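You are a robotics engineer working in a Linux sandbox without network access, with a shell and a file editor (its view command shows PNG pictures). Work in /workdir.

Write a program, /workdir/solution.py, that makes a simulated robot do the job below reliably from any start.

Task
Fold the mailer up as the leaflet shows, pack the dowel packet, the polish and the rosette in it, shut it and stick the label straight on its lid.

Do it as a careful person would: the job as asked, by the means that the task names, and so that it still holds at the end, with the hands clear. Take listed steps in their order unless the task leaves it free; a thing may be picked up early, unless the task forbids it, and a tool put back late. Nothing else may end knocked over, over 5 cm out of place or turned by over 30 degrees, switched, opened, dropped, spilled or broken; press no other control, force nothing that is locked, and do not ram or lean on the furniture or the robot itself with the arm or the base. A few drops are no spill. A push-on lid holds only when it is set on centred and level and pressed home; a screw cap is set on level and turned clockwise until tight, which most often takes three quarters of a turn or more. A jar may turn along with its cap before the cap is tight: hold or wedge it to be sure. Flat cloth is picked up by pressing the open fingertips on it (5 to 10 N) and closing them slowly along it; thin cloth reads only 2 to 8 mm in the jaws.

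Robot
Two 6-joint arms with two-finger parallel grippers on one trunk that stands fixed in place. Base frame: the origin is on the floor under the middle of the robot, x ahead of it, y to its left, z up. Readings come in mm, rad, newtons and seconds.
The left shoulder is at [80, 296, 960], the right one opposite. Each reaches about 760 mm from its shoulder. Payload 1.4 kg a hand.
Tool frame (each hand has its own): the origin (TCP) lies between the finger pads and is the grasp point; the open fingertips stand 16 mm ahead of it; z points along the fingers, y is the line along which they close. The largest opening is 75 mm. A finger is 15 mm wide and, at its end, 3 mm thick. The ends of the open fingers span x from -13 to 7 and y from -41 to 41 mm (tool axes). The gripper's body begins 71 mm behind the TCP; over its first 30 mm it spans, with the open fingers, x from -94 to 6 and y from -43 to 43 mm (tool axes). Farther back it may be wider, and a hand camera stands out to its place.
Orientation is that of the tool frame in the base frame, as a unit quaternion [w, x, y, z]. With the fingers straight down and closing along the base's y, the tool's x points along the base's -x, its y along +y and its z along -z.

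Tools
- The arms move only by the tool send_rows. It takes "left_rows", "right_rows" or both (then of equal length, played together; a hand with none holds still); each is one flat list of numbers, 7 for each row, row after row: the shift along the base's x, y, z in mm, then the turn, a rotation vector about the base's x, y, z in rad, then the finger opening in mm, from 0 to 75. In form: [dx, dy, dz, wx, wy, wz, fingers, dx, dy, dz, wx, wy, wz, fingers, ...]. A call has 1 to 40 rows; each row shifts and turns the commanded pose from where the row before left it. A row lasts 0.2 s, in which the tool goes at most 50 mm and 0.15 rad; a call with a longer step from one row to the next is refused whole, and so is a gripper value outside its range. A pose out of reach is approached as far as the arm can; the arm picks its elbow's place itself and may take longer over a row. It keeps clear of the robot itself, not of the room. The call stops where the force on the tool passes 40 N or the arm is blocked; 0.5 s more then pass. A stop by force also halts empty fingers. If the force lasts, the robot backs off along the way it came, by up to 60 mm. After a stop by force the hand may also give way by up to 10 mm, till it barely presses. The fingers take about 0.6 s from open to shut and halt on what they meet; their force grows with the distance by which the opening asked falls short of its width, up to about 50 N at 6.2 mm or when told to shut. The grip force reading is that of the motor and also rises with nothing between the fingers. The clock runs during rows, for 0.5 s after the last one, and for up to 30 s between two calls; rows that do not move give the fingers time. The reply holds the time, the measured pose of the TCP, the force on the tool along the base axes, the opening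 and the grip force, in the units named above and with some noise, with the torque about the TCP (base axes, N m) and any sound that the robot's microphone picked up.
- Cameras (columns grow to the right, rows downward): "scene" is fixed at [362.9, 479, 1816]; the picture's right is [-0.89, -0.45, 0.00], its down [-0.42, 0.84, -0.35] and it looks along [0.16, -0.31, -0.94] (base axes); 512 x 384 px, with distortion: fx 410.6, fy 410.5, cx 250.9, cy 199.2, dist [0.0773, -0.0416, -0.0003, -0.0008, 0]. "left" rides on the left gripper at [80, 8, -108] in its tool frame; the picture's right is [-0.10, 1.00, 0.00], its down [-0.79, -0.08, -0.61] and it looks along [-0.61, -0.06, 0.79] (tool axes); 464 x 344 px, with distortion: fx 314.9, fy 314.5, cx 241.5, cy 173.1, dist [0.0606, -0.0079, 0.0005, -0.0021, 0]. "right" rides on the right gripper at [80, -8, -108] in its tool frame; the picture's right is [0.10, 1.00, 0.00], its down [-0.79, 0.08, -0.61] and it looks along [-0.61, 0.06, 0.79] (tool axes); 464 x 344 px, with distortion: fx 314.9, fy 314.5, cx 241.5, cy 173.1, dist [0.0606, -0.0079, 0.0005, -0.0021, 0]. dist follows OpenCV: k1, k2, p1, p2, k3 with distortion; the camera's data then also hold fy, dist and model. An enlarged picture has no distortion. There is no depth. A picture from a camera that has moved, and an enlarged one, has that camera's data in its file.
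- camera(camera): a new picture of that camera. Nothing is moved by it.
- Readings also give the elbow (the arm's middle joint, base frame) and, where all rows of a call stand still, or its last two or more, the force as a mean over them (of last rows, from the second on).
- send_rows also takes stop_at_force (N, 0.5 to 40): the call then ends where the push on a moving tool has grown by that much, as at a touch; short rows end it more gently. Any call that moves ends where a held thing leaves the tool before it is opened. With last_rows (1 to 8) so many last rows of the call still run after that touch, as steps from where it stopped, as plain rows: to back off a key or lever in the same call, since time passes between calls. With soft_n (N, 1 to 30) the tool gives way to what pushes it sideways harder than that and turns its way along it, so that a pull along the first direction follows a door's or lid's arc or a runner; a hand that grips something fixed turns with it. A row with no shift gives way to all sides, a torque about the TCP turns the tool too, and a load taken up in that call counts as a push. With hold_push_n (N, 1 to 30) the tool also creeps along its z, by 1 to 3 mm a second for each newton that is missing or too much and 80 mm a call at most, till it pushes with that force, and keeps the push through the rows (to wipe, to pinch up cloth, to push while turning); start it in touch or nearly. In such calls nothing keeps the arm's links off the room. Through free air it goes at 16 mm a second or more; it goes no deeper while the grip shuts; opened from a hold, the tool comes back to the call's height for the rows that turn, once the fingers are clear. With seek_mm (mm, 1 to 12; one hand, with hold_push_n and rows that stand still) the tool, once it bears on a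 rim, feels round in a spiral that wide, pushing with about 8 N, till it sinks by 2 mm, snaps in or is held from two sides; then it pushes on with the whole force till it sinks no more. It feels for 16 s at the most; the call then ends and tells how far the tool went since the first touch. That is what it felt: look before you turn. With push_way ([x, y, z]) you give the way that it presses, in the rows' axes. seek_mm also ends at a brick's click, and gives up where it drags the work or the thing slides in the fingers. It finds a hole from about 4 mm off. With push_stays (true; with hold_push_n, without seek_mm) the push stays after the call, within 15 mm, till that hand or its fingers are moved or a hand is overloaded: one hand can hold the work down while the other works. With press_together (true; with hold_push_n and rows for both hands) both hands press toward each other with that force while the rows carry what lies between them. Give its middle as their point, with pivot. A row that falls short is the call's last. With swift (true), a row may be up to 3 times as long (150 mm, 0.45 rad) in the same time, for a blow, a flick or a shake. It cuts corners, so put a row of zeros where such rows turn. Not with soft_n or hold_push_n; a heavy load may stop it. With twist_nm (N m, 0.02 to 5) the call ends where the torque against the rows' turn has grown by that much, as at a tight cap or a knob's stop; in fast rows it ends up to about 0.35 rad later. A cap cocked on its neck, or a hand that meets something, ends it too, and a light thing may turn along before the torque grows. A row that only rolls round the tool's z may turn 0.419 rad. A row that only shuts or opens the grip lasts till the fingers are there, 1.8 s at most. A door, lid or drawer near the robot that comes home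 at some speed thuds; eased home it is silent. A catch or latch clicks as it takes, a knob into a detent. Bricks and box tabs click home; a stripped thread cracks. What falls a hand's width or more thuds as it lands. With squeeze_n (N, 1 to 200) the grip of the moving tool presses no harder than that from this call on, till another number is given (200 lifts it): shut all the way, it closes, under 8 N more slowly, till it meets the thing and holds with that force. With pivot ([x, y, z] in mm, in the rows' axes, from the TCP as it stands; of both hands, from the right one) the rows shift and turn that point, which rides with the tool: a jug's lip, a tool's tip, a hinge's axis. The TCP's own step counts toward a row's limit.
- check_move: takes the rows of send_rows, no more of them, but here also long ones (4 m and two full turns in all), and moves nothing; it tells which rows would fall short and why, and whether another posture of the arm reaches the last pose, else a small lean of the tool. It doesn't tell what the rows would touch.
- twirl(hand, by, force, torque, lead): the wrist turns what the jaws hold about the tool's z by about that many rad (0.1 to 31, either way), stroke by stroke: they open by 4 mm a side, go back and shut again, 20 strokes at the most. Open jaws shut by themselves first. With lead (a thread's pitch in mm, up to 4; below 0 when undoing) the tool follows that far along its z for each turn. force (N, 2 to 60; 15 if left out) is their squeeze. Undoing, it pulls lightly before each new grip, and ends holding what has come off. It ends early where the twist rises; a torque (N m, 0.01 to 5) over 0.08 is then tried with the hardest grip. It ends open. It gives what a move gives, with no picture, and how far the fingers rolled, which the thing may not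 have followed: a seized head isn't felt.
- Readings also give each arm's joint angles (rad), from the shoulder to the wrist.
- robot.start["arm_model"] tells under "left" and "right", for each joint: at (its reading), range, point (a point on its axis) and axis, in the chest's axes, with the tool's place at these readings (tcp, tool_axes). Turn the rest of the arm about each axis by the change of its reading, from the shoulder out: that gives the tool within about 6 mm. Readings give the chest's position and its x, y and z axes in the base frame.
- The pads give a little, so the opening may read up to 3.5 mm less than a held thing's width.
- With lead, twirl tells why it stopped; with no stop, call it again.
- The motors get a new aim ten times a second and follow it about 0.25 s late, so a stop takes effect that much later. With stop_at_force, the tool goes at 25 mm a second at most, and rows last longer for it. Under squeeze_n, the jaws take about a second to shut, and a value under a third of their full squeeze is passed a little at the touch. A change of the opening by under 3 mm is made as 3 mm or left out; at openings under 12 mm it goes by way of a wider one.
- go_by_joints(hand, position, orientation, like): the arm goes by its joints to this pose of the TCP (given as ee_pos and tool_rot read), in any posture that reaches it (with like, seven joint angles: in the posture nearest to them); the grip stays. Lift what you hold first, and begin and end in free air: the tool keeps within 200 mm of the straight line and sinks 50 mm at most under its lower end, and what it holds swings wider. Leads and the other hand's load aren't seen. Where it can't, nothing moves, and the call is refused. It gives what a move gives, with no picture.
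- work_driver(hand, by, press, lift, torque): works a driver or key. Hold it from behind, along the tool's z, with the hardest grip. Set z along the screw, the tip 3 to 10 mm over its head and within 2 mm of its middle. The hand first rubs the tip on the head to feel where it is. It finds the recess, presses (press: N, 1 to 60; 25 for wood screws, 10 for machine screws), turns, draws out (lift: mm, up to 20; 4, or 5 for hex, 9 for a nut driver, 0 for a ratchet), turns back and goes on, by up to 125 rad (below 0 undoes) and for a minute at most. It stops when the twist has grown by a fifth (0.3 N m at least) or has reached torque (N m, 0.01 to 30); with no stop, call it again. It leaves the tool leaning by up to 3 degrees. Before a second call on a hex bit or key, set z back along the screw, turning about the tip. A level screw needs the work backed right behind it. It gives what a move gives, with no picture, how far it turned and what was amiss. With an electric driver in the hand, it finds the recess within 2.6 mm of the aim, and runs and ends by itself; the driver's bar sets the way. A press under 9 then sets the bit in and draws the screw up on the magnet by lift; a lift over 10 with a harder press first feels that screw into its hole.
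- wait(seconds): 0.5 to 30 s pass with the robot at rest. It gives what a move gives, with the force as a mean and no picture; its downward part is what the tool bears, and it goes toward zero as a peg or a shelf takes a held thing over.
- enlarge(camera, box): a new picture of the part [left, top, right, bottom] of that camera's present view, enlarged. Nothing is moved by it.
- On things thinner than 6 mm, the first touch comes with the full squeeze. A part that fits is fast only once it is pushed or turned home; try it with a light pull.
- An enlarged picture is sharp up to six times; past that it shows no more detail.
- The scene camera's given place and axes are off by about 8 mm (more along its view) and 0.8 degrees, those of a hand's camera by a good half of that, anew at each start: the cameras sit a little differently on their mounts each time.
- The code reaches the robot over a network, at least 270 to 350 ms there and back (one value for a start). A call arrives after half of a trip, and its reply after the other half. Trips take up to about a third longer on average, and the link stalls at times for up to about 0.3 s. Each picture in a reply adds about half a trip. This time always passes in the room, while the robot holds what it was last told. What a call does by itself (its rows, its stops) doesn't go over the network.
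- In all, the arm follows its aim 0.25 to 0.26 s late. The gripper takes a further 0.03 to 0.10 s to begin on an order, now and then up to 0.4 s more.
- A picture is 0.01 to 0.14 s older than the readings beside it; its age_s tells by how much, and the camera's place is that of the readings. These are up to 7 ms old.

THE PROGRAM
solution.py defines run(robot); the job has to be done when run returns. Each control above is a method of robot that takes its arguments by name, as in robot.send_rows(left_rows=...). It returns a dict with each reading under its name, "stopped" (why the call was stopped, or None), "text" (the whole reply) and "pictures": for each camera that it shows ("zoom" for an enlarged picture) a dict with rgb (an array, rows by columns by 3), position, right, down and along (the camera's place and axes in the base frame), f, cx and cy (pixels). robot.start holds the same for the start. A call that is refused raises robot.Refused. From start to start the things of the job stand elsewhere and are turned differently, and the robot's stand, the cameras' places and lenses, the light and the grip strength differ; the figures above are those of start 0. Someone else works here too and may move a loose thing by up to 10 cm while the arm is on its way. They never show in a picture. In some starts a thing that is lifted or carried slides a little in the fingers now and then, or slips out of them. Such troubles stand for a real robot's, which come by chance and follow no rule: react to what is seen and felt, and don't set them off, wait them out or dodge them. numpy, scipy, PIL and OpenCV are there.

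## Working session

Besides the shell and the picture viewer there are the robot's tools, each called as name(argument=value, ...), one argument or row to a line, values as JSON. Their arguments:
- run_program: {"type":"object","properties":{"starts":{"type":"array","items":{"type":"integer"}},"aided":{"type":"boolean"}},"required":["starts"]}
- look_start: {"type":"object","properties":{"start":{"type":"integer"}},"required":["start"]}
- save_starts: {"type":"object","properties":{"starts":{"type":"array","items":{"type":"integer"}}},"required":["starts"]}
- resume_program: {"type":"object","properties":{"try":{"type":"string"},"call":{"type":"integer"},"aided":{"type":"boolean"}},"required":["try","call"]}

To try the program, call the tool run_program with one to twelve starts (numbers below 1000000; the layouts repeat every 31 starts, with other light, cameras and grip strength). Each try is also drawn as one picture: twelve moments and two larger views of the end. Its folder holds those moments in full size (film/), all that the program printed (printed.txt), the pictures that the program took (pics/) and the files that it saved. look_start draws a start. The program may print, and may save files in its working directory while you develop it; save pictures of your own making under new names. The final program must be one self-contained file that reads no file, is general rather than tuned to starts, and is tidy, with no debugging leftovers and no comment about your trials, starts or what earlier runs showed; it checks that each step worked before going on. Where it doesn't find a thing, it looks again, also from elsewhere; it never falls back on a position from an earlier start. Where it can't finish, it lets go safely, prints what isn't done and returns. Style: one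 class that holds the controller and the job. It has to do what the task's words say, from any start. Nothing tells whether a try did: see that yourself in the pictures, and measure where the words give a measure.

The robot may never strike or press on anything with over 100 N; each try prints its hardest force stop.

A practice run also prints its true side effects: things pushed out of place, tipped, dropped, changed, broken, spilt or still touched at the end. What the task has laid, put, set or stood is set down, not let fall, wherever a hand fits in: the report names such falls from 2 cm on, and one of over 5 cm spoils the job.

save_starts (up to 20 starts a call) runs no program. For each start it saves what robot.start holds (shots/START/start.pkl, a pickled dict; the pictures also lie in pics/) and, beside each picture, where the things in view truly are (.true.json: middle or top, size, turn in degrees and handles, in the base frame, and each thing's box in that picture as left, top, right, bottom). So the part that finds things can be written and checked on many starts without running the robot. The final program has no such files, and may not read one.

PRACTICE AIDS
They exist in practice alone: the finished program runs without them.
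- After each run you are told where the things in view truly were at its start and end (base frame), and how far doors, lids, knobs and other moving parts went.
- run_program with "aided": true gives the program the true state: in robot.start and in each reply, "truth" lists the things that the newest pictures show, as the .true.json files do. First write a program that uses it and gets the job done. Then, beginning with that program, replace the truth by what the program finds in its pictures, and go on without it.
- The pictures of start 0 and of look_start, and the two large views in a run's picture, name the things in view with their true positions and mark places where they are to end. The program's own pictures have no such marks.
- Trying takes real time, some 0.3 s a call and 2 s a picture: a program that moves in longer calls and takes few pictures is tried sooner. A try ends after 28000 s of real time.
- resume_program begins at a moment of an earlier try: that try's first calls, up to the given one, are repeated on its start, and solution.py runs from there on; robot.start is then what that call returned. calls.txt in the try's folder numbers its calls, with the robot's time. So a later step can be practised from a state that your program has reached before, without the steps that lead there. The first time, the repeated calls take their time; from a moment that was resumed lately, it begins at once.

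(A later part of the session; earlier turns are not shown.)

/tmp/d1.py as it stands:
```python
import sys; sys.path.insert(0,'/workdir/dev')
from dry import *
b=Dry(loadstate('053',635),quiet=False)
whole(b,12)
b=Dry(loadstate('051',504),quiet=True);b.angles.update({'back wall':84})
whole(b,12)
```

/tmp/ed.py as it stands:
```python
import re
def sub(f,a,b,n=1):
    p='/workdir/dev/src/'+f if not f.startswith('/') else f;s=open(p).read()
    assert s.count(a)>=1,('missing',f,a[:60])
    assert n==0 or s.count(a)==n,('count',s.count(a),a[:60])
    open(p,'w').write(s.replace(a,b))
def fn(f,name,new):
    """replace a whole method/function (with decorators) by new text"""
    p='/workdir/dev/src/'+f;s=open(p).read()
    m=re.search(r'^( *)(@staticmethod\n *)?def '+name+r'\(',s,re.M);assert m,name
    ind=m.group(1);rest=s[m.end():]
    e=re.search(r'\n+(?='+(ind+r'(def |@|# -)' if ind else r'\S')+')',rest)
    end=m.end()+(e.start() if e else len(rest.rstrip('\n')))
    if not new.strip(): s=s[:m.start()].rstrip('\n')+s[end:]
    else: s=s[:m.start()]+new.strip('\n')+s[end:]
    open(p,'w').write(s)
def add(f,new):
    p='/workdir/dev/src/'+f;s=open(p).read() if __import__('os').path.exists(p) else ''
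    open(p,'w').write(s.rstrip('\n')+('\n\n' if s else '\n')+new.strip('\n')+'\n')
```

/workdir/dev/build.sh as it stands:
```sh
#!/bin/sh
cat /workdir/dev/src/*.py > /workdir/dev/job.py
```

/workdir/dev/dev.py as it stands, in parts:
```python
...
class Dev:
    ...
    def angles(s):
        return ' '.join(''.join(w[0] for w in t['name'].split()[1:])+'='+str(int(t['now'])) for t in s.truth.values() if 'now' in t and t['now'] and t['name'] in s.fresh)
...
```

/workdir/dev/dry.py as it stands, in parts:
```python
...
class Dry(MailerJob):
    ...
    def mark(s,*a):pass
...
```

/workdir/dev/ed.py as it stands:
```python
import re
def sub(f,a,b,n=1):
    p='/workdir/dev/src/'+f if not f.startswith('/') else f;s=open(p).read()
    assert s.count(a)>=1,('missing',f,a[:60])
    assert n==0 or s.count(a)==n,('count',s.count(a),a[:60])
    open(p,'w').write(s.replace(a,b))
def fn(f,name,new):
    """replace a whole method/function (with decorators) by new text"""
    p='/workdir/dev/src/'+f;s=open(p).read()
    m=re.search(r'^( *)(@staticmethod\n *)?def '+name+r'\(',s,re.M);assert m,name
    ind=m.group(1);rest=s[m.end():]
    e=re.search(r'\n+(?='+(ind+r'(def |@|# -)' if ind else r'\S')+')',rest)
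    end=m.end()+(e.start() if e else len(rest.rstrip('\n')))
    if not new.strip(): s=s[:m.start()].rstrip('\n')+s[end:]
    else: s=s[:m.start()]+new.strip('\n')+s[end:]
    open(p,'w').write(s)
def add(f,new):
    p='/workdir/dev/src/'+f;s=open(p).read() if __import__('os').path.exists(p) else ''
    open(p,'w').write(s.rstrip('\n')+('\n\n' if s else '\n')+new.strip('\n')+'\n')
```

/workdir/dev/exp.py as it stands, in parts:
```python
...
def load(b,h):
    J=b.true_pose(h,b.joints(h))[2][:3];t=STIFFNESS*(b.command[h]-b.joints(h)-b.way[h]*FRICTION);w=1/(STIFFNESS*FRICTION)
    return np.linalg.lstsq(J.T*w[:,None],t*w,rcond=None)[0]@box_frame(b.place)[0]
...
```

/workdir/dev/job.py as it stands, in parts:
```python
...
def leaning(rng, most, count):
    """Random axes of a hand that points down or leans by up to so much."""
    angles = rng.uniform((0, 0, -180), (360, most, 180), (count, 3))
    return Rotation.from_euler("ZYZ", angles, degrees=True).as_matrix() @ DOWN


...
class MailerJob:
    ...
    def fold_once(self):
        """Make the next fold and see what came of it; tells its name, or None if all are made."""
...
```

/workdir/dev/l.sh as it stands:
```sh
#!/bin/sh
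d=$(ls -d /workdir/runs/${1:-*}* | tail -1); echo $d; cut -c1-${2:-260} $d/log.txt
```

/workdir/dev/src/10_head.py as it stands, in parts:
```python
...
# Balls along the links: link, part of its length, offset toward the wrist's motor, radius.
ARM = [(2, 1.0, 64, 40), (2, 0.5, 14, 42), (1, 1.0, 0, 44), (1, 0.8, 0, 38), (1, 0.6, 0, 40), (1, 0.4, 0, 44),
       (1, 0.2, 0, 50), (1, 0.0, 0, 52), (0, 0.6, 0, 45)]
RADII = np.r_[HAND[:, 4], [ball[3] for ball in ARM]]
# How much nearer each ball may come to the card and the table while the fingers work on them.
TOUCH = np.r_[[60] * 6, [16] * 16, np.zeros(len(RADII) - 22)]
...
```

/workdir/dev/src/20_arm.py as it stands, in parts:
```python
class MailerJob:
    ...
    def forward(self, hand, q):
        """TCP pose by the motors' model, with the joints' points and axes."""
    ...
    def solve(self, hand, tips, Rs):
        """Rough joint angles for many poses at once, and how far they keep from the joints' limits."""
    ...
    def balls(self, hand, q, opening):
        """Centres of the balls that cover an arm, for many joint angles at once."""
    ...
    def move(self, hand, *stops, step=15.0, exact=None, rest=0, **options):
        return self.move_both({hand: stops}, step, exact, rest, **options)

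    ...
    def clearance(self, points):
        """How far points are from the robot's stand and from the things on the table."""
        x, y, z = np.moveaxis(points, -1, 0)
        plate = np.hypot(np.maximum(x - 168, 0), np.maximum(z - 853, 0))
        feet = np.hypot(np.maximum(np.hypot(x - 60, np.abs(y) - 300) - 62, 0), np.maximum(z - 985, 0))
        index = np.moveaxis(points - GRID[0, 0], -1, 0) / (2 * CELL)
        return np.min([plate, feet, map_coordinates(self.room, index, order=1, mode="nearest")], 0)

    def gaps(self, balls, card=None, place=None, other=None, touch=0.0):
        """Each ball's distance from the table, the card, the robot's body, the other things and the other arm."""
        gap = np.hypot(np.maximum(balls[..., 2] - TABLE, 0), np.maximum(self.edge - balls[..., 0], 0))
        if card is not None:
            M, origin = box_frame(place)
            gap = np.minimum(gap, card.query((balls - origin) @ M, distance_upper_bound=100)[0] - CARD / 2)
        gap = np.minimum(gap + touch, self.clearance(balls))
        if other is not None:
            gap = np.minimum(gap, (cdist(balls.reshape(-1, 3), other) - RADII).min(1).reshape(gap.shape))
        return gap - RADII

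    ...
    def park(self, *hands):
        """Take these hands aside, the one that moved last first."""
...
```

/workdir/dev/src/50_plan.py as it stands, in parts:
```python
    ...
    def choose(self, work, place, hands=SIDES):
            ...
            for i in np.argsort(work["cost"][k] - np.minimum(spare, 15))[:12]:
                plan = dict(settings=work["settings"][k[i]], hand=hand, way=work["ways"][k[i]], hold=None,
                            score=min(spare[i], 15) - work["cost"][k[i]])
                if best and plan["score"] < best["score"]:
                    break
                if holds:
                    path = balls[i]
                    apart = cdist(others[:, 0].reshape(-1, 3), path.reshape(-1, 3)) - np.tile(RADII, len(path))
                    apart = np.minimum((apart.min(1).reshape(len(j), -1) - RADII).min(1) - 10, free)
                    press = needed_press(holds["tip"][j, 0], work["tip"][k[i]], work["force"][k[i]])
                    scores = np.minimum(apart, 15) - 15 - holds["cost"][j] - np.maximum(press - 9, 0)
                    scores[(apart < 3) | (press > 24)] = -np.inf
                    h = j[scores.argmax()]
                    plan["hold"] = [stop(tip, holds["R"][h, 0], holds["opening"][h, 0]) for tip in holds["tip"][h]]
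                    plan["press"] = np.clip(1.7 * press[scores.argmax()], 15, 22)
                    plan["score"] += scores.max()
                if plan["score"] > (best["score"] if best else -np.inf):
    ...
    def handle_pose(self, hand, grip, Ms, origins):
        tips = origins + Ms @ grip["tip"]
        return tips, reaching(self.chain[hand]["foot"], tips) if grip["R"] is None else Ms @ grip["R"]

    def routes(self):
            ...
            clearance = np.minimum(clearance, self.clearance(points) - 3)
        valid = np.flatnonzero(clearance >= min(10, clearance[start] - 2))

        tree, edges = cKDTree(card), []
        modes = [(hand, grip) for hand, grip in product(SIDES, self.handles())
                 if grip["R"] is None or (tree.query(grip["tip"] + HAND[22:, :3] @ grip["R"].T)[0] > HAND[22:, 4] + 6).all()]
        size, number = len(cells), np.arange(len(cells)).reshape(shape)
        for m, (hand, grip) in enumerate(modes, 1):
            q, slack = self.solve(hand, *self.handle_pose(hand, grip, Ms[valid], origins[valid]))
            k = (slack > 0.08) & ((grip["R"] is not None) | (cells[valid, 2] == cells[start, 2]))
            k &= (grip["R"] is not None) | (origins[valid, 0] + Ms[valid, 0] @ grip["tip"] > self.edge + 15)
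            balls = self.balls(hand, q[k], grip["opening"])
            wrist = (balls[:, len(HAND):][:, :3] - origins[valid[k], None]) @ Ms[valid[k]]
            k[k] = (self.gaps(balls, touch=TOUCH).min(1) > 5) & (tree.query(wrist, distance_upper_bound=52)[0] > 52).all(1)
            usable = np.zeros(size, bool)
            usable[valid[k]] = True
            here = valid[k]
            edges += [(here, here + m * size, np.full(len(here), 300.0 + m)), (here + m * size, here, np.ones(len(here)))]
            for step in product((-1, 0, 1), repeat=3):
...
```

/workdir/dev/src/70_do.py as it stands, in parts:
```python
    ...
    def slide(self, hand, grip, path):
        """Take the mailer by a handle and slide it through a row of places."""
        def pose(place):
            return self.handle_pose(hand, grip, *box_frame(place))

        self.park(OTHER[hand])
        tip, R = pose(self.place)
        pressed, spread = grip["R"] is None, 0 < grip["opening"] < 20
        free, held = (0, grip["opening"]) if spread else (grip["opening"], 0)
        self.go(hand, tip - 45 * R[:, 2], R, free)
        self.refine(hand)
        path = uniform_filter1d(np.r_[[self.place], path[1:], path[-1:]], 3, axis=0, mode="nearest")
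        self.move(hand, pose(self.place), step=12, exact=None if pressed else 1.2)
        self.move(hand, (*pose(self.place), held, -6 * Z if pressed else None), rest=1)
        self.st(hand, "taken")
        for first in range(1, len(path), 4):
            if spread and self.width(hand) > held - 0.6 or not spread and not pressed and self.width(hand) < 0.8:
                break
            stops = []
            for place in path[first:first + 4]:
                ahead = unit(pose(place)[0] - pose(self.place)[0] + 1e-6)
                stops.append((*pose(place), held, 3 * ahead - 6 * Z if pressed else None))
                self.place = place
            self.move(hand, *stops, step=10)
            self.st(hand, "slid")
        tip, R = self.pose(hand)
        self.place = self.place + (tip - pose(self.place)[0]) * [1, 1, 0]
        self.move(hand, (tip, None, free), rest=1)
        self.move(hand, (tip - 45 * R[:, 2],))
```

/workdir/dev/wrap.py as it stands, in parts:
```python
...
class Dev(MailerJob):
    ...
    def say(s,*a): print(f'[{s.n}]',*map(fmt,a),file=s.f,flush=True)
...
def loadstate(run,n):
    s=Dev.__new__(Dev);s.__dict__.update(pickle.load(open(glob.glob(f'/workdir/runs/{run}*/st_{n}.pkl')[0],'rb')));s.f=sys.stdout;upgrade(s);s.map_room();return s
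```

View /workdir/runs/055_start20/film.png

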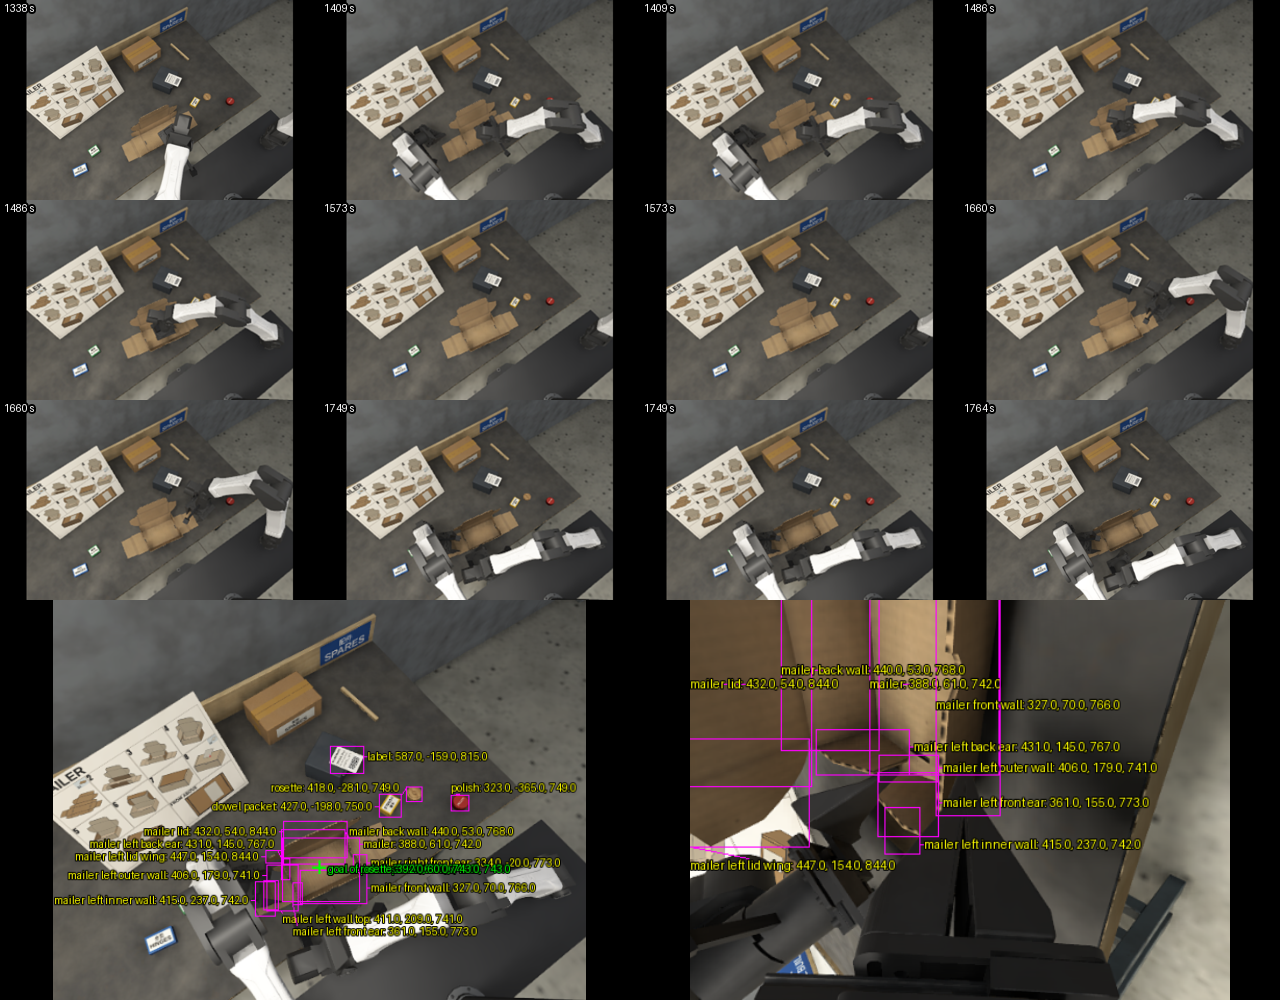

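```bash
cd /workdir; cat > solution.py <<'E'
import sys; sys.path.insert(0,'/workdir/dev')
from exp import *
def run(robot):
    b=Dev(robot);b.edge=900
    b.park(*SIDES)
    for h in SIDES: b.fix[h]=b.fix[h]*0
    rng=np.random.default_rng(3);data=[]
    def rand(h,c,n=400):
        R=leaning(rng,70,n);q,sl=b.solve(h,c+rng.uniform(-1,1,(n,3))*[120,140,60],R);q=q[sl>.1]
        B=b.balls(h,q,np.full(len(q),30.));x,y,z=np.moveaxis(B,-1,0)
        k=((np.hypot(np.maximum(x-168,0),np.maximum(z-853,0))-RADII).min(1)>15)&((z-RADII).min(1)>750)
        return q[k],B[k]
    def rows(h,qs):
        p0,R0=b.forward(h,b.command[h])[:2];out=[]
        for q in qs:
            p1,R1=b.forward(h,q)[:2];out+=[*(p1-p0),*log(R1@R0.T),30];p0,R0=p1,R1
        return [float(v) for v in out]
    n=len(HAND)
    while len(data)<240:
        A=['left','right'][len(data)%2];B=OTHER[A];s=-SIDES[A]
        qa,Ba=rand(A,vec(380,s*200,830),20)
        if not len(qa): continue
        qa,Ba=qa[0],Ba[0]
        qb,Bb=rand(B,vec(300,s*170,830))
        if not len(qb): continue
        extra=np.r_[Ba,[b.forward(A,qa)[2][1]]];rad=np.r_[RADII,55]
        G=(cdist(Bb.reshape(-1,3),extra)-rad).reshape(len(qb),len(RADII),-1)-RADII[:,None];G=G.min(1)
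        k=np.flatnonzero((G[:,n+5:].min(1)<20)&(G[:,:n+3].min(1)>35))
        if not len(k): continue
        qb=qb[k[0]]
        u=np.linspace(0,1,120)[:,None];path=b.command[B]+(qb-b.command[B])*u
        Bb=b.balls(B,path,np.full(120,30.))
        g=((cdist(Bb.reshape(-1,3),extra)-rad).min(1).reshape(120,-1)-RADII).min(1)
        if g[0]<120: continue
        i0=np.argmax(g<110);i1=np.argmax(g<0) if g.min()<0 else 119
        pa=[b.command[A]+(qa-b.command[A])*t for t in np.linspace(0,1,11)[1:]]
        pb=[path[0]]*10+[path[0]+(path[i0]-path[0])*t for t in np.linspace(0,1,7)[1:]]+[path[i0]+(path[i1]-path[i0])*t for t in np.linspace(0,1,25)[1:]]
        pa+=[qa]*30
        try: t=robot.check_move(**{A+'_rows':rows(A,pa),B+'_rows':rows(B,pb)})['text']
        except robot.Refused as e: t='REFUSED '+str(e)
        data.append((A,np.array(pa),np.array(pb),t));b.say(len(data),A,t[:400].replace('\n',' | '))
    pickle.dump(data,open('guard.pkl','wb'));b.mark()
E
cat > /tmp/t.py <<'E'
import sys,re,collections; sys.path.insert(0,'/workdir/dev')
from dry import *
b=loadstate('054',2);D=sum([pickle.load(open(f,'rb')) for f in glob.glob('/workdir/runs/05[46]_start0/guard.pkl')],[])
out=[];free=[]
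print(collections.Counter(re.search(r'row \d+: ([^;]*)',t).group(1) if 'short' in t else 'ok' for *_,t in D))
for A,pa,pb,t in D:
    B=OTHER[A];Ba=b.balls(A,pa[-1],30.);Bb=b.balls(B,pb,np.full(len(pb),30.))
    G=(cdist(Bb.reshape(-1,3),Ba)-RADII).reshape(len(pb),len(RADII),-1)-RADII[:,None]
    g=G.min((1,2));m=re.search(r'rows? (\d+)',t)
    if 'other arm' in t and m:
        i=int(m.group(1))-1;k=np.unravel_index(G[i].argmin(),G[i].shape);out.append((g[i],g[i-1],k,i,Bb[i,k[0]].round(),Ba[k[1]].round()))
    elif 'short' not in t: free.append(g.min())
print(len(out),len(free),np.percentile(free,[0,10,50,90]))
out.sort(key=lambda o:-o[0])
for o in out[:30]: print(round(o[0]),round(o[1]),o[3],[(HAND[k].tolist() if k<len(HAND) else ARM[k-len(HAND)]) for k in o[2]],o[4],o[5])
print(np.percentile([o[0] for o in out],[10,25,50,75,90,95]))
E
```

```text
(no output)
```

run_program(
  starts=[0],
  aided=true,
)

```text
start 0: the program ran to its end; ended at 105 s after 242 calls; force stops 0; side effects: none; picture: runs/056_start0/film.png
truly, at the start (base frame, mm): mailer middle [441.0, 272.0, 741.0], turned -89.0 degrees; dowel packet middle [528.0, -150.0, 750.0], turned -178.0 degrees; mailer inside top [445.0, 272.0, 743.0], turned -89.0 degrees; polish middle [403.0, -51.0, 749.0], turned 80.0 degrees; rosette middle [433.0, -177.0, 749.0], turned 154.0 degrees; label middle [571.0, 46.0, 815.0], turned -120.0 degrees; mailer front wall middle [364.0, 270.0, 741.0], turned to 0.0 degrees (shut 90.0, open 0.0); mailer right front ear middle [367.0, 158.0, 741.0], turned to -0.0 degrees (shut 90.0, open 0.0); mailer left front ear middle [363.0, 383.0, 741.0], turned to -0.0 degrees (shut 90.0, open 0.0); mailer right outer wall middle [443.0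, 152.0, 741.0], turned to -0.0 degrees (shut 90.0, open 0.0); mailer right wall top middle [444.0, 122.0, 741.0], turned to 0.0 degrees (shut 90.0, open 0.0); mailer left outer wall middle [440.0, 392.0, 741.0], turned to -0.0 degrees (shut 90.0, open 0.0); mailer right inner wall middle [444.0, 93.0, 741.0], turned to 0.0 degrees (shut 90.0, open 0.0); mailer back wall middle [520.0, 273.0, 741.0], turned to -0.0 degrees (shut 90.0, open 0.0); mailer left wall top middle [439.0, 421.0, 741.0], turned to -0.0 degrees (shut 90.0, open 0.0); mailer right back ear middle [520.0, 161.0, 741.0], turned to 0.0 degrees (shut 90.0, open 0.0)
truly, at the end (base frame, mm): mailer middle [441.0, 272.0, 741.0], turned -89.0 degrees; dowel packet middle [528.0, -150.0, 750.0], turned -178.0 degrees; mailer inside top [445.0, 272.0, 743.0], turned -89.0 degrees; polish middle [403.0, -51.0, 749.0], turned 80.0 degrees; rosette middle [433.0, -177.0, 749.0], turned 154.0 degrees; label middle [571.0, 46.0, 815.0], turned -120.0 degrees; mailer left front ear middle [363.0, 383.0, 741.0], turned to -0.0 degrees (shut 90.0, open 0.0); mailer left inner wall middle [439.0, 450.0, 741.0], turned to 0.0 degrees (shut 90.0, open 0.0); mailer left wall top middle [439.0, 421.0, 741.0], turned to -0.0 degrees (shut 90.0, open 0.0); mailer left outer wall middle [440.0, 392.0, 741.0], turned to -0.0 degrees (shut 90.0, open 0.0); mailer front wall middle [364.0, 270.0, 741.0], turned to 0.0 degrees (shut 90.0, open 0.0); mailer left back ear middle [516.0, 385.0, 741.0], turned to 0.0 degrees (shut 90.0, open 0.0); hinge packet middle [555.0, 685.0, 749.0], turned -98.0 degrees
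truly, parts that move: mailer front wall turns from 90 (shut) to 0 (open) degrees: 0 at the start, 0 to 0 on the way, 0 at the end; mailer right front ear turns from 90 (shut) to 0 (open) degrees: -0 at the start, -0 to -0 on the way, -0 at the end; mailer left front ear turns from 90 (shut) to 0 (open) degrees: -0 at the start, -0 to -0 on the way, -0 at the end; mailer right outer wall turns from 90 (shut) to 0 (open) degrees: -0 at the start, -0 to -0 on the way, -0 at the end; mailer right wall top turns from 90 (shut) to 0 (open) degrees: 0 at the start, 0 to 0 on the way, 0 at the end; mailer left outer wall turns from 90 (shut) to 0 (open) degrees: -0 at the start, -0 to -0 on the way, -0 at the end; mailer right inner wall turns from 90 (shut) to 0 (open) degrees: 0 at the start, 0 to 0 on the way, 0 at the end; mailer back wall turns from 90 (shut) to 0 (open) degrees: -0 at the start, -0 to -0 on the way, -0 at the end
```

```bash
cd /workdir; python3 /tmp/t.py
```

```text
Counter({'ok': 339, 'the arm would meet the other arm': 157, "the arm would meet the robot's body": 4})
157 339 [-23.80773017  -5.73266011  -1.4751108   19.00099226]
33 34 39 [(2, 1.0, 64, 40), (0, 0.6, 0, 45)] [ 136.  237. 1004.] [ 134.  291. 1109.]
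31 26 38 [(2, 1.0, 64, 40), (0, 0.6, 0, 45)] [ 124.  226. 1019.] [ 186.  305. 1078.]
30 28 39 [(2, 1.0, 64, 40), (0, 0.6, 0, 45)] [ 144. -229. 1001.] [ 179. -301. 1083.]
24 29 33 [[-30.0, -9.0, -60.0, -1.0, 13.0], (2, 1.0, 64, 40)] [476. 124. 955.] [441.  57. 940.]
22 26 30 [[-78.0, 40.0, -101.0, 0.0, 17.0], (2, 1.0, 64, 40)] [472. -81. 937.] [451. -34. 877.]
20 26 38 [(2, 1.0, 64, 40), (1, 0.4, 0, 44)] [ 288. -139. 1068.] [ 259. -238. 1069.]
19 24 33 [[-78.0, 12.0, -82.0, 1.0, 15.0], (2, 0.5, 14, 42)] [468.  62. 973.] [468. 137. 958.]
18 23 23 [[-4.0, -5.0, -38.0, -1.0, 10.0], (2, 1.0, 64, 40)] [395. 142. 914.] [380.  77. 931.]
18 22 33 [[-4.0, -5.0, -38.0, -1.0, 10.0], (2, 1.0, 64, 40)] [396.  78. 948.] [412.  14. 932.]
18 22 34 [[-44.0, -40.0, -101.0, 0.0, 17.0], (2, 1.0, 64, 40)] [457. -30. 993.] [ 447. -100.  970.]
17 18 37 [(2, 1.0, 64, 40), (1, 0.4, 0, 44)] [ 179.  -80. 1079.] [ 201. -179. 1079.]
17 20 32 [[-78.0, -40.0, -101.0, 0.0, 17.0], (1, 1.0, 0, 44)] [415. -31. 995.] [462.  30. 998.]
16 20 35 [[-9.0, -40.0, -101.0, 0.0, 17.0], (2, 1.0, 64, 40)] [456. -10. 991.] [457. -62. 941.]
14 19 35 [[-4.0, -5.0, -38.0, -1.0, 10.0], (2, 1.0, 64, 40)] [431.  36. 938.] [386.   4. 906.]
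13 21 39 [(2, 1.0, 64, 40), (0, 0.6, 0, 45)] [ 199.  225. 1072.] [ 150.  305. 1102.]
13 13 30 [[-78.0, -12.0, -82.0, -1.0, 15.0], (1, 1.0, 0, 44)] [ 344.   27. 1007.] [ 400.   72. 1008.]
13 16 38 [(2, 1.0, 64, 40), (0, 0.6, 0, 45)] [ 161.  245. 1016.] [ 147.  288. 1103.]
13 17 35 [(1, 0.8, 0, 38), (2, 1.0, 64, 40)] [ 415.  -90. 1086.] [ 384.  -47. 1013.]
12 17 36 [[-78.0, -40.0, -101.0, 0.0, 17.0], (2, 0.5, 14, 42)] [ 430. -112. 1016.] [ 415. -181. 1003.]
12 16 35 [[-9.0, 40.0, -101.0, 0.0, 17.0], (2, 1.0, 64, 40)] [ 368.  -72. 1010.] [386. -15. 975.]
11 15 35 [(2, 1.0, 64, 40), (1, 0.4, 0, 44)] [ 356.  126. 1084.] [ 368.  217. 1059.]
11 16 35 [[-44.0, -40.0, -101.0, 0.0, 17.0], (1, 1.0, 0, 44)] [490.  34. 997.] [ 443.  -19. 1009.]
11 16 36 [[-78.0, -40.0, -101.0, 0.0, 17.0], (1, 1.0, 0, 44)] [ 459.  -17. 1011.] [ 453.  -89. 1007.]
10 15 35 [[-9.0, -40.0, -101.0, 0.0, 17.0], [84.0, 0.0, -127.0, 0.0, 26.0]] [ 418. -109.  970.] [ 367. -123.  966.]
10 14 34 [[-30.0, 9.0, -60.0, 1.0, 13.0], (2, 1.0, 64, 40)] [441. -76. 947.] [464. -18. 936.]
9 14 36 [[-44.0, -40.0, -101.0, 0.0, 17.0], (1, 1.0, 0, 44)] [ 443.   14. 1011.] [403. -39. 989.]
9 12 36 [(1, 0.6, 0, 40), (2, 1.0, 64, 40)] [ 385.  213. 1074.] [ 327.  169. 1024.]
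8 8 35 [(2, 1.0, 64, 40), (1, 0.4, 0, 44)] [ 330. -153. 1042.] [ 358. -198. 1116.]
7 9 38 [(2, 1.0, 64, 40), (1, 0.0, 0, 52)] [ 263.  233. 1074.] [ 275.  309. 1138.]
7 11 36 [(1, 0.4, 0, 44), (2, 1.0, 64, 40)] [ 339. -166. 1085.] [ 288. -120. 1026.]
[-12.06090392  -5.97595597  -0.79914092   4.75923778  12.88919721
  17.91548934]
```

```bash
cd /workdir/dev; cat > /tmp/e1.py <<'E'
from ed import *
sub('10_head.py','''ARM = [(2, 1.0, 64, 40), (2, 0.5, 14, 42), (1, 1.0, 0, 44), (1, 0.8, 0, 38), (1, 0.6, 0, 40), (1, 0.4, 0, 44),
       (1, 0.2, 0, 50), (1, 0.0, 0, 52), (0, 0.6, 0, 45)]''','''ARM = [(2, 1.0, 64, 44), (2, 0.5, 14, 44), (1, 1.0, 0, 46), (1, 0.8, 0, 42), (1, 0.6, 0, 46), (1, 0.4, 0, 52),
       (1, 0.2, 0, 54), (1, 0.0, 0, 56), (0, 0.6, 0, 60), (0, 0.25, 0, 60)]''')
sub('50_plan.py','''.min(1) - 10, free)''','''.min(1) - 13, free)''')
sub('50_plan.py','''            k = (slack > 0.08) &''','''            tips, Rs = self.handle_pose(hand, grip, Ms[valid], origins[valid])
            slack = np.minimum(slack, self.solve(hand, tips - 45 * Rs[..., 2], Rs)[1])
            k = (slack > 0.08) &''')
sub('50_plan.py','''            q, slack = self.solve(hand, *self.handle_pose(hand, grip, Ms[valid], origins[valid]))
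            tips, Rs = self.handle_pose(hand, grip, Ms[valid], origins[valid])
''','''            tips, Rs = self.handle_pose(hand, grip, Ms[valid], origins[valid])
            q, slack = self.solve(hand, tips, Rs)
''')
sub('70_do.py','''        self.move(hand, (tip - 45 * R[:, 2],))''','''        self.move(hand, (tip - 35 * R[:, 2],))''')
E
PYTHONPATH=. python3 /tmp/e1.py; sh build.sh; python3 /tmp/t.py | tail -1; python3 /tmp/d1.py; cd ..;  cat > solution.py <<'E'
import sys; sys.path.insert(0,'/workdir/dev')
from exp import *
def run(robot):
    b=Dev(robot,('053',635))
    try:
        b.watching=1;b.fold_once();b.watching=0
        if b.angles['front wall']>79:
            b.fold_once();b.watching=1;b.fold_once()
    except Exception: b.say(traceback.format_exc())
E
```

```text
  11.10726705]
    fold set the front wall upright None
    best 0 4 1
 FAIL there is no place at which the hands reach the mailer Traceback (most recent call last):
  File "/workdir/dev/dry.py", line 33, in whole
    legs=b.legs;name=b.fold_once()
                     ~~~~~~~~~~~^^
  File "/workdir/dev/job.py", line 1783, in fold_once
    plan = self.relocate(works)
  File "/workdir/dev/job.py", line 1749, in relocate
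    raise Failure("there is no place at which the hands reach the mailer")
job.Failure: there is no place at which the hands reach the mailer
  | 0s cpu 8
 FAIL there is no place at which the hands reach the mailer ['fold_once', 'relocate']  | 0s cpu 12
```

resume_program(
  try="053_start20",
  call=635,
  aided=true,
)

```text
start 20: the program ran to its end; ended at 1717 s after 0 calls; force stops 0; side effects: none; picture: runs/057_start20/film.png
truly, at the start (base frame, mm): mailer middle [453.0, 93.0, 741.0], turned -108.0 degrees; dowel packet middle [427.0, -198.0, 750.0], turned 113.0 degrees; mailer inside top [456.0, 92.0, 743.0], turned -108.0 degrees; polish middle [323.0, -365.0, 749.0], turned -75.0 degrees; rosette middle [418.0, -281.0, 749.0], turned 3.0 degrees; label middle [587.0, -159.0, 815.0], turned -59.0 degrees; mailer right front ear middle [346.0, 10.0, 741.0], turned to -0.0 degrees (shut 90.0, open 0.0); mailer front wall middle [378.0, 117.0, 741.0], turned to 0.0 degrees (shut 90.0, open 0.0); mailer right outer wall middle [416.0, -21.0, 741.0], turned to -0.0 degrees (shut 90.0, open 0.0); mailer right wall top middle [407.0, -49.0, 741.0], turned to -0.0 degrees (shut 90.0, open 0.0); mailer right inner wall middle [398.0, -77.0, 741.0], turned to 0.0 degrees (shut 90.0, open 0.0); mailer left front ear middle [413.0, 224.0, 741.0], turned to -0.0 degrees (shut 90.0, open 0.0); mailer right back ear middle [492.0, -37.0, 741.0], turned to 0.0 degrees (shut 90.0, open 0.0); mailer back wall middle [527.0, 70.0, 741.0], turned to -0.0 degrees (shut 90.0, open 0.0); mailer left outer wall middle [489.0, 208.0, 741.0], turned to -0.0 degrees (shut 90.0, open 0.0); label feeder middle [624.0, -137.0, 777.0], turned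 -59.0 degrees
truly, at the end (base frame, mm): mailer middle [388.0, 61.0, 742.0], turned -99.0 degrees; dowel packet middle [427.0, -198.0, 750.0], turned 113.0 degrees; mailer inside top [392.0, 60.0, 743.0], turned -99.0 degrees; polish middle [323.0, -365.0, 749.0], turned -75.0 degrees; rosette middle [418.0, -281.0, 749.0], turned 3.0 degrees; label middle [587.0, -159.0, 815.0], turned -59.0 degrees; hinge packet middle [455.0, 485.0, 749.0], turned -98.0 degrees; glide packet middle [500.0, 390.0, 750.0], turned -86.0 degrees
truly, parts that move: mailer right front ear turns from 90 (shut) to 0 (open) degrees: -0 at the start, -0 to -0 on the way, -0 at the end; mailer front wall turns from 90 (shut) to 0 (open) degrees: 0 at the start, 0 to 0 on the way, 0 at the end; mailer right outer wall turns from 90 (shut) to 0 (open) degrees: -0 at the start, -0 to -0 on the way, -0 at the end; mailer right wall top turns from 90 (shut) to 0 (open) degrees: -0 at the start, -0 to -0 on the way, -0 at the end; mailer right inner wall turns from 90 (shut) to 0 (open) degrees: 0 at the start, 0 to 0 on the way, 0 at the end; mailer left front ear turns from 90 (shut) to 0 (open) degrees: -0 at the start, -0 to -0 on the way, -0 at the end; mailer right back ear turns from 90 (shut) to 0 (open) degrees: 0 at the start, 0 to 0 on the way, 0 at the end; mailer back wall turns from 90 (shut) to 0 (open) degrees: -0 at the start, -0 to -0 on the way, -0 at the end
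```

```bash
cd /workdir; sh dev/l.sh
```

```text
/workdir/runs/057_start20
[635] fold set the front wall upright None
[635] best 0 4 1
[635] Traceback (most recent call last):
  File "solution.py", line 6, in run
    b.watching=1;b.fold_once();b.watching=0
                 ~~~~~~~~~~~^^
  File "/workdir/dev/job.py", line 1783, in fold_once
    plan = self.relocate(works)
  File "/workdir/dev/job.py", line 1749, in relocate
    raise Failure("there is no place at which the hands reach the mailer")
job.Failure: there is no place at which the hands reach the mailer
```

```bash
cd /workdir/dev; cat > /tmp/e1.py <<'E'
from ed import *
sub('20_arm.py','''        gap = np.minimum(gap + touch, self.clearance(balls))
''','''        gap += touch
        gap[..., :UPPER_ARM] = np.minimum(gap[..., :UPPER_ARM], self.clearance(balls[..., :UPPER_ARM, :]))
''')
sub('10_head.py','''# How much nearer each''','''UPPER_ARM = len(RADII) - 2
# How much nearer each''')
E
PYTHONPATH=. python3 /tmp/e1.py; sh build.sh; python3 /tmp/d1.py
```

```text
    fold set the front wall upright 9.3
    plan right (1.5, 30, (45, 20), 15, -1) 9.3 [-105.3, -3.6, 6.8] [0.5, -0.0, -0.8] [-0.0, -1.0, 0.0] 62.0 15.0
  stfwu:r 9    fold lift the left outer wall 6.1
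    plan left (3.0, -27, 24, -1) 6.1 [23.1, -11.1, 6.4] [-0.5, 0.2, -0.9] [0.1, -0.9, -0.3] 0.0 18.4
  ltlow:l 6    fold roll the left outer wall -2.7
    plan left (3.0, 0, 45, 45, -1) -2.7 [38.6, 2.9, 7.2] [-0.5, 0.3, -0.8] [-0.1, -1.0, -0.3] 0.0 15.0
  rtlow:l -3    fold lift the right outer wall 0.9
    plan right (3.0, 27, -24, 1) 0.9 [3.5, 1.7, 7.8] [0.1, 0.7, -0.7] [-1.0, 0.1, 0.0] 36.0 20.6
  ltrow:r 1    fold roll the right outer wall None
    best 0 1 120
 FAIL there is no place at which the hands reach the mailer Traceback (most recent call last):
  File "/workdir/dev/dry.py", line 33, in whole
    legs=b.legs;name=b.fold_once()
                     ~~~~~~~~~~~^^
  File "/workdir/dev/job.py", line 1785, in fold_once
    plan = self.relocate(works)
  File "/workdir/dev/job.py", line 1751, in relocate
    raise Failure("there is no place at which the hands reach the mailer")
job.Failure: there is no place at which the hands reach the mailer
  | 281s cpu 18
  titlbe:l 8  titlfe:l 13  titrbe:r 4  titrfe:r 12  stbwu:l 12  stfwu:r 10  ltlow:l 6  rtlow:l -1  ltrow:r 6  rtrow:r -12 @1[413, 79, -74]  | 750s cpu 34
```

resume_program(
  try="053_start20",
  call=635,
  aided=true,
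)

```text
start 20: the program ran to its end; ended at 1986 s after 105 calls; force stops 0; side effects: none; picture: runs/058_start20/film.png
truly, at the start (base frame, mm): mailer middle [453.0, 93.0, 741.0], turned -108.0 degrees; dowel packet middle [427.0, -198.0, 750.0], turned 113.0 degrees; mailer inside top [456.0, 92.0, 743.0], turned -108.0 degrees; polish middle [323.0, -365.0, 749.0], turned -75.0 degrees; rosette middle [418.0, -281.0, 749.0], turned 3.0 degrees; label middle [587.0, -159.0, 815.0], turned -59.0 degrees; mailer right front ear middle [346.0, 10.0, 741.0], turned to -0.0 degrees (shut 90.0, open 0.0); mailer front wall middle [378.0, 117.0, 741.0], turned to 0.0 degrees (shut 90.0, open 0.0); mailer right outer wall middle [416.0, -21.0, 741.0], turned to -0.0 degrees (shut 90.0, open 0.0); mailer right wall top middle [407.0, -49.0, 741.0], turned to -0.0 degrees (shut 90.0, open 0.0); mailer right inner wall middle [398.0, -77.0, 741.0], turned to 0.0 degrees (shut 90.0, open 0.0); mailer left front ear middle [413.0, 224.0, 741.0], turned to -0.0 degrees (shut 90.0, open 0.0); mailer right back ear middle [492.0, -37.0, 741.0], turned to 0.0 degrees (shut 90.0, open 0.0); mailer back wall middle [527.0, 70.0, 741.0], turned to -0.0 degrees (shut 90.0, open 0.0); mailer left outer wall middle [489.0, 208.0, 741.0], turned to -0.0 degrees (shut 90.0, open 0.0); label feeder middle [624.0, -137.0, 777.0], turned -59.0 degrees
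truly, at the end (base frame, mm): mailer middle [387.0, 60.0, 741.0], turned -98.0 degrees; dowel packet middle [427.0, -198.0, 750.0], turned 113.0 degrees; mailer inside top [391.0, 59.0, 743.0], turned -98.0 degrees; polish middle [323.0, -365.0, 749.0], turned -75.0 degrees; rosette middle [418.0, -281.0, 749.0], turned 3.0 degrees; label middle [587.0, -159.0, 815.0], turned -59.0 degrees; mailer left wall top middle [404.0, 184.0, 787.0], turned to 34.4 degrees (shut 90.0, open 0.0); mailer left inner wall middle [401.0, 161.0, 801.0], turned to 69.9 degrees (shut 90.0, open 0.0); mailer left lid wing middle [462.0, 151.0, 844.0], turned to 9.5 degrees (shut 90.0, open 0.0); mailer left outer wall middle [402.0, 168.0, 763.0], turned to 52.6 degrees (shut 90.0, open 0.0); mailer left front ear middle [367.0, 153.0, 769.0], turned to 89.9 degrees (shut 90.0, open 0.0); mailer left back ear middle [434.0, 145.0, 771.0], turned to 88.2 degrees (shut 90.0, open 0.0); hinge packet middle [455.0, 485.0, 749.0], turned -98.0 degrees; mailer tuck flap middle [452.0, 50.0, 916.0], turned to 1.1 degrees (shut 90.0, open 0.0); mailer lid middle [451.0, 51.0, 843.0], turned to 10.7 degrees (shut 90.0, open 0.0); mailer front wall middle [332.0, 67.0, 767.0], turned to 82.3 degrees (shut 90.0, open 0.0)
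truly, parts that move: mailer right front ear turns from 90 (shut) to 0 (open) degrees: -0 at the start, -0 to 94.2 on the way, 94.1 at the end; mailer front wall turns from 90 (shut) to 0 (open) degrees: 0 at the start, 0 to 92.2 on the way, 82.3 at the end; mailer right outer wall turns from 90 (shut) to 0 (open) degrees: -0 at the start, -0 to 1.2 on the way, 0.7 at the end; mailer right wall top turns from 90 (shut) to 0 (open) degrees: -0 at the start, -0.1 to -0 on the way, -0.1 at the end; mailer right inner wall turns from 90 (shut) to 0 (open) degrees: 0 at the start, 0 to 0.1 on the way, 0.1 at the end; mailer left front ear turns from 90 (shut) to 0 (open) degrees: -0 at the start, -0 to 104 on the way, 89.9 at the end; mailer right back ear turns from 90 (shut) to 0 (open) degrees: 0 at the start, 0 to 93.2 on the way, 93.2 at the end; mailer back wall turns from 90 (shut) to 0 (open) degrees: -0 at the start, -0 to 88.4 on the way, 77.5 at the end
```

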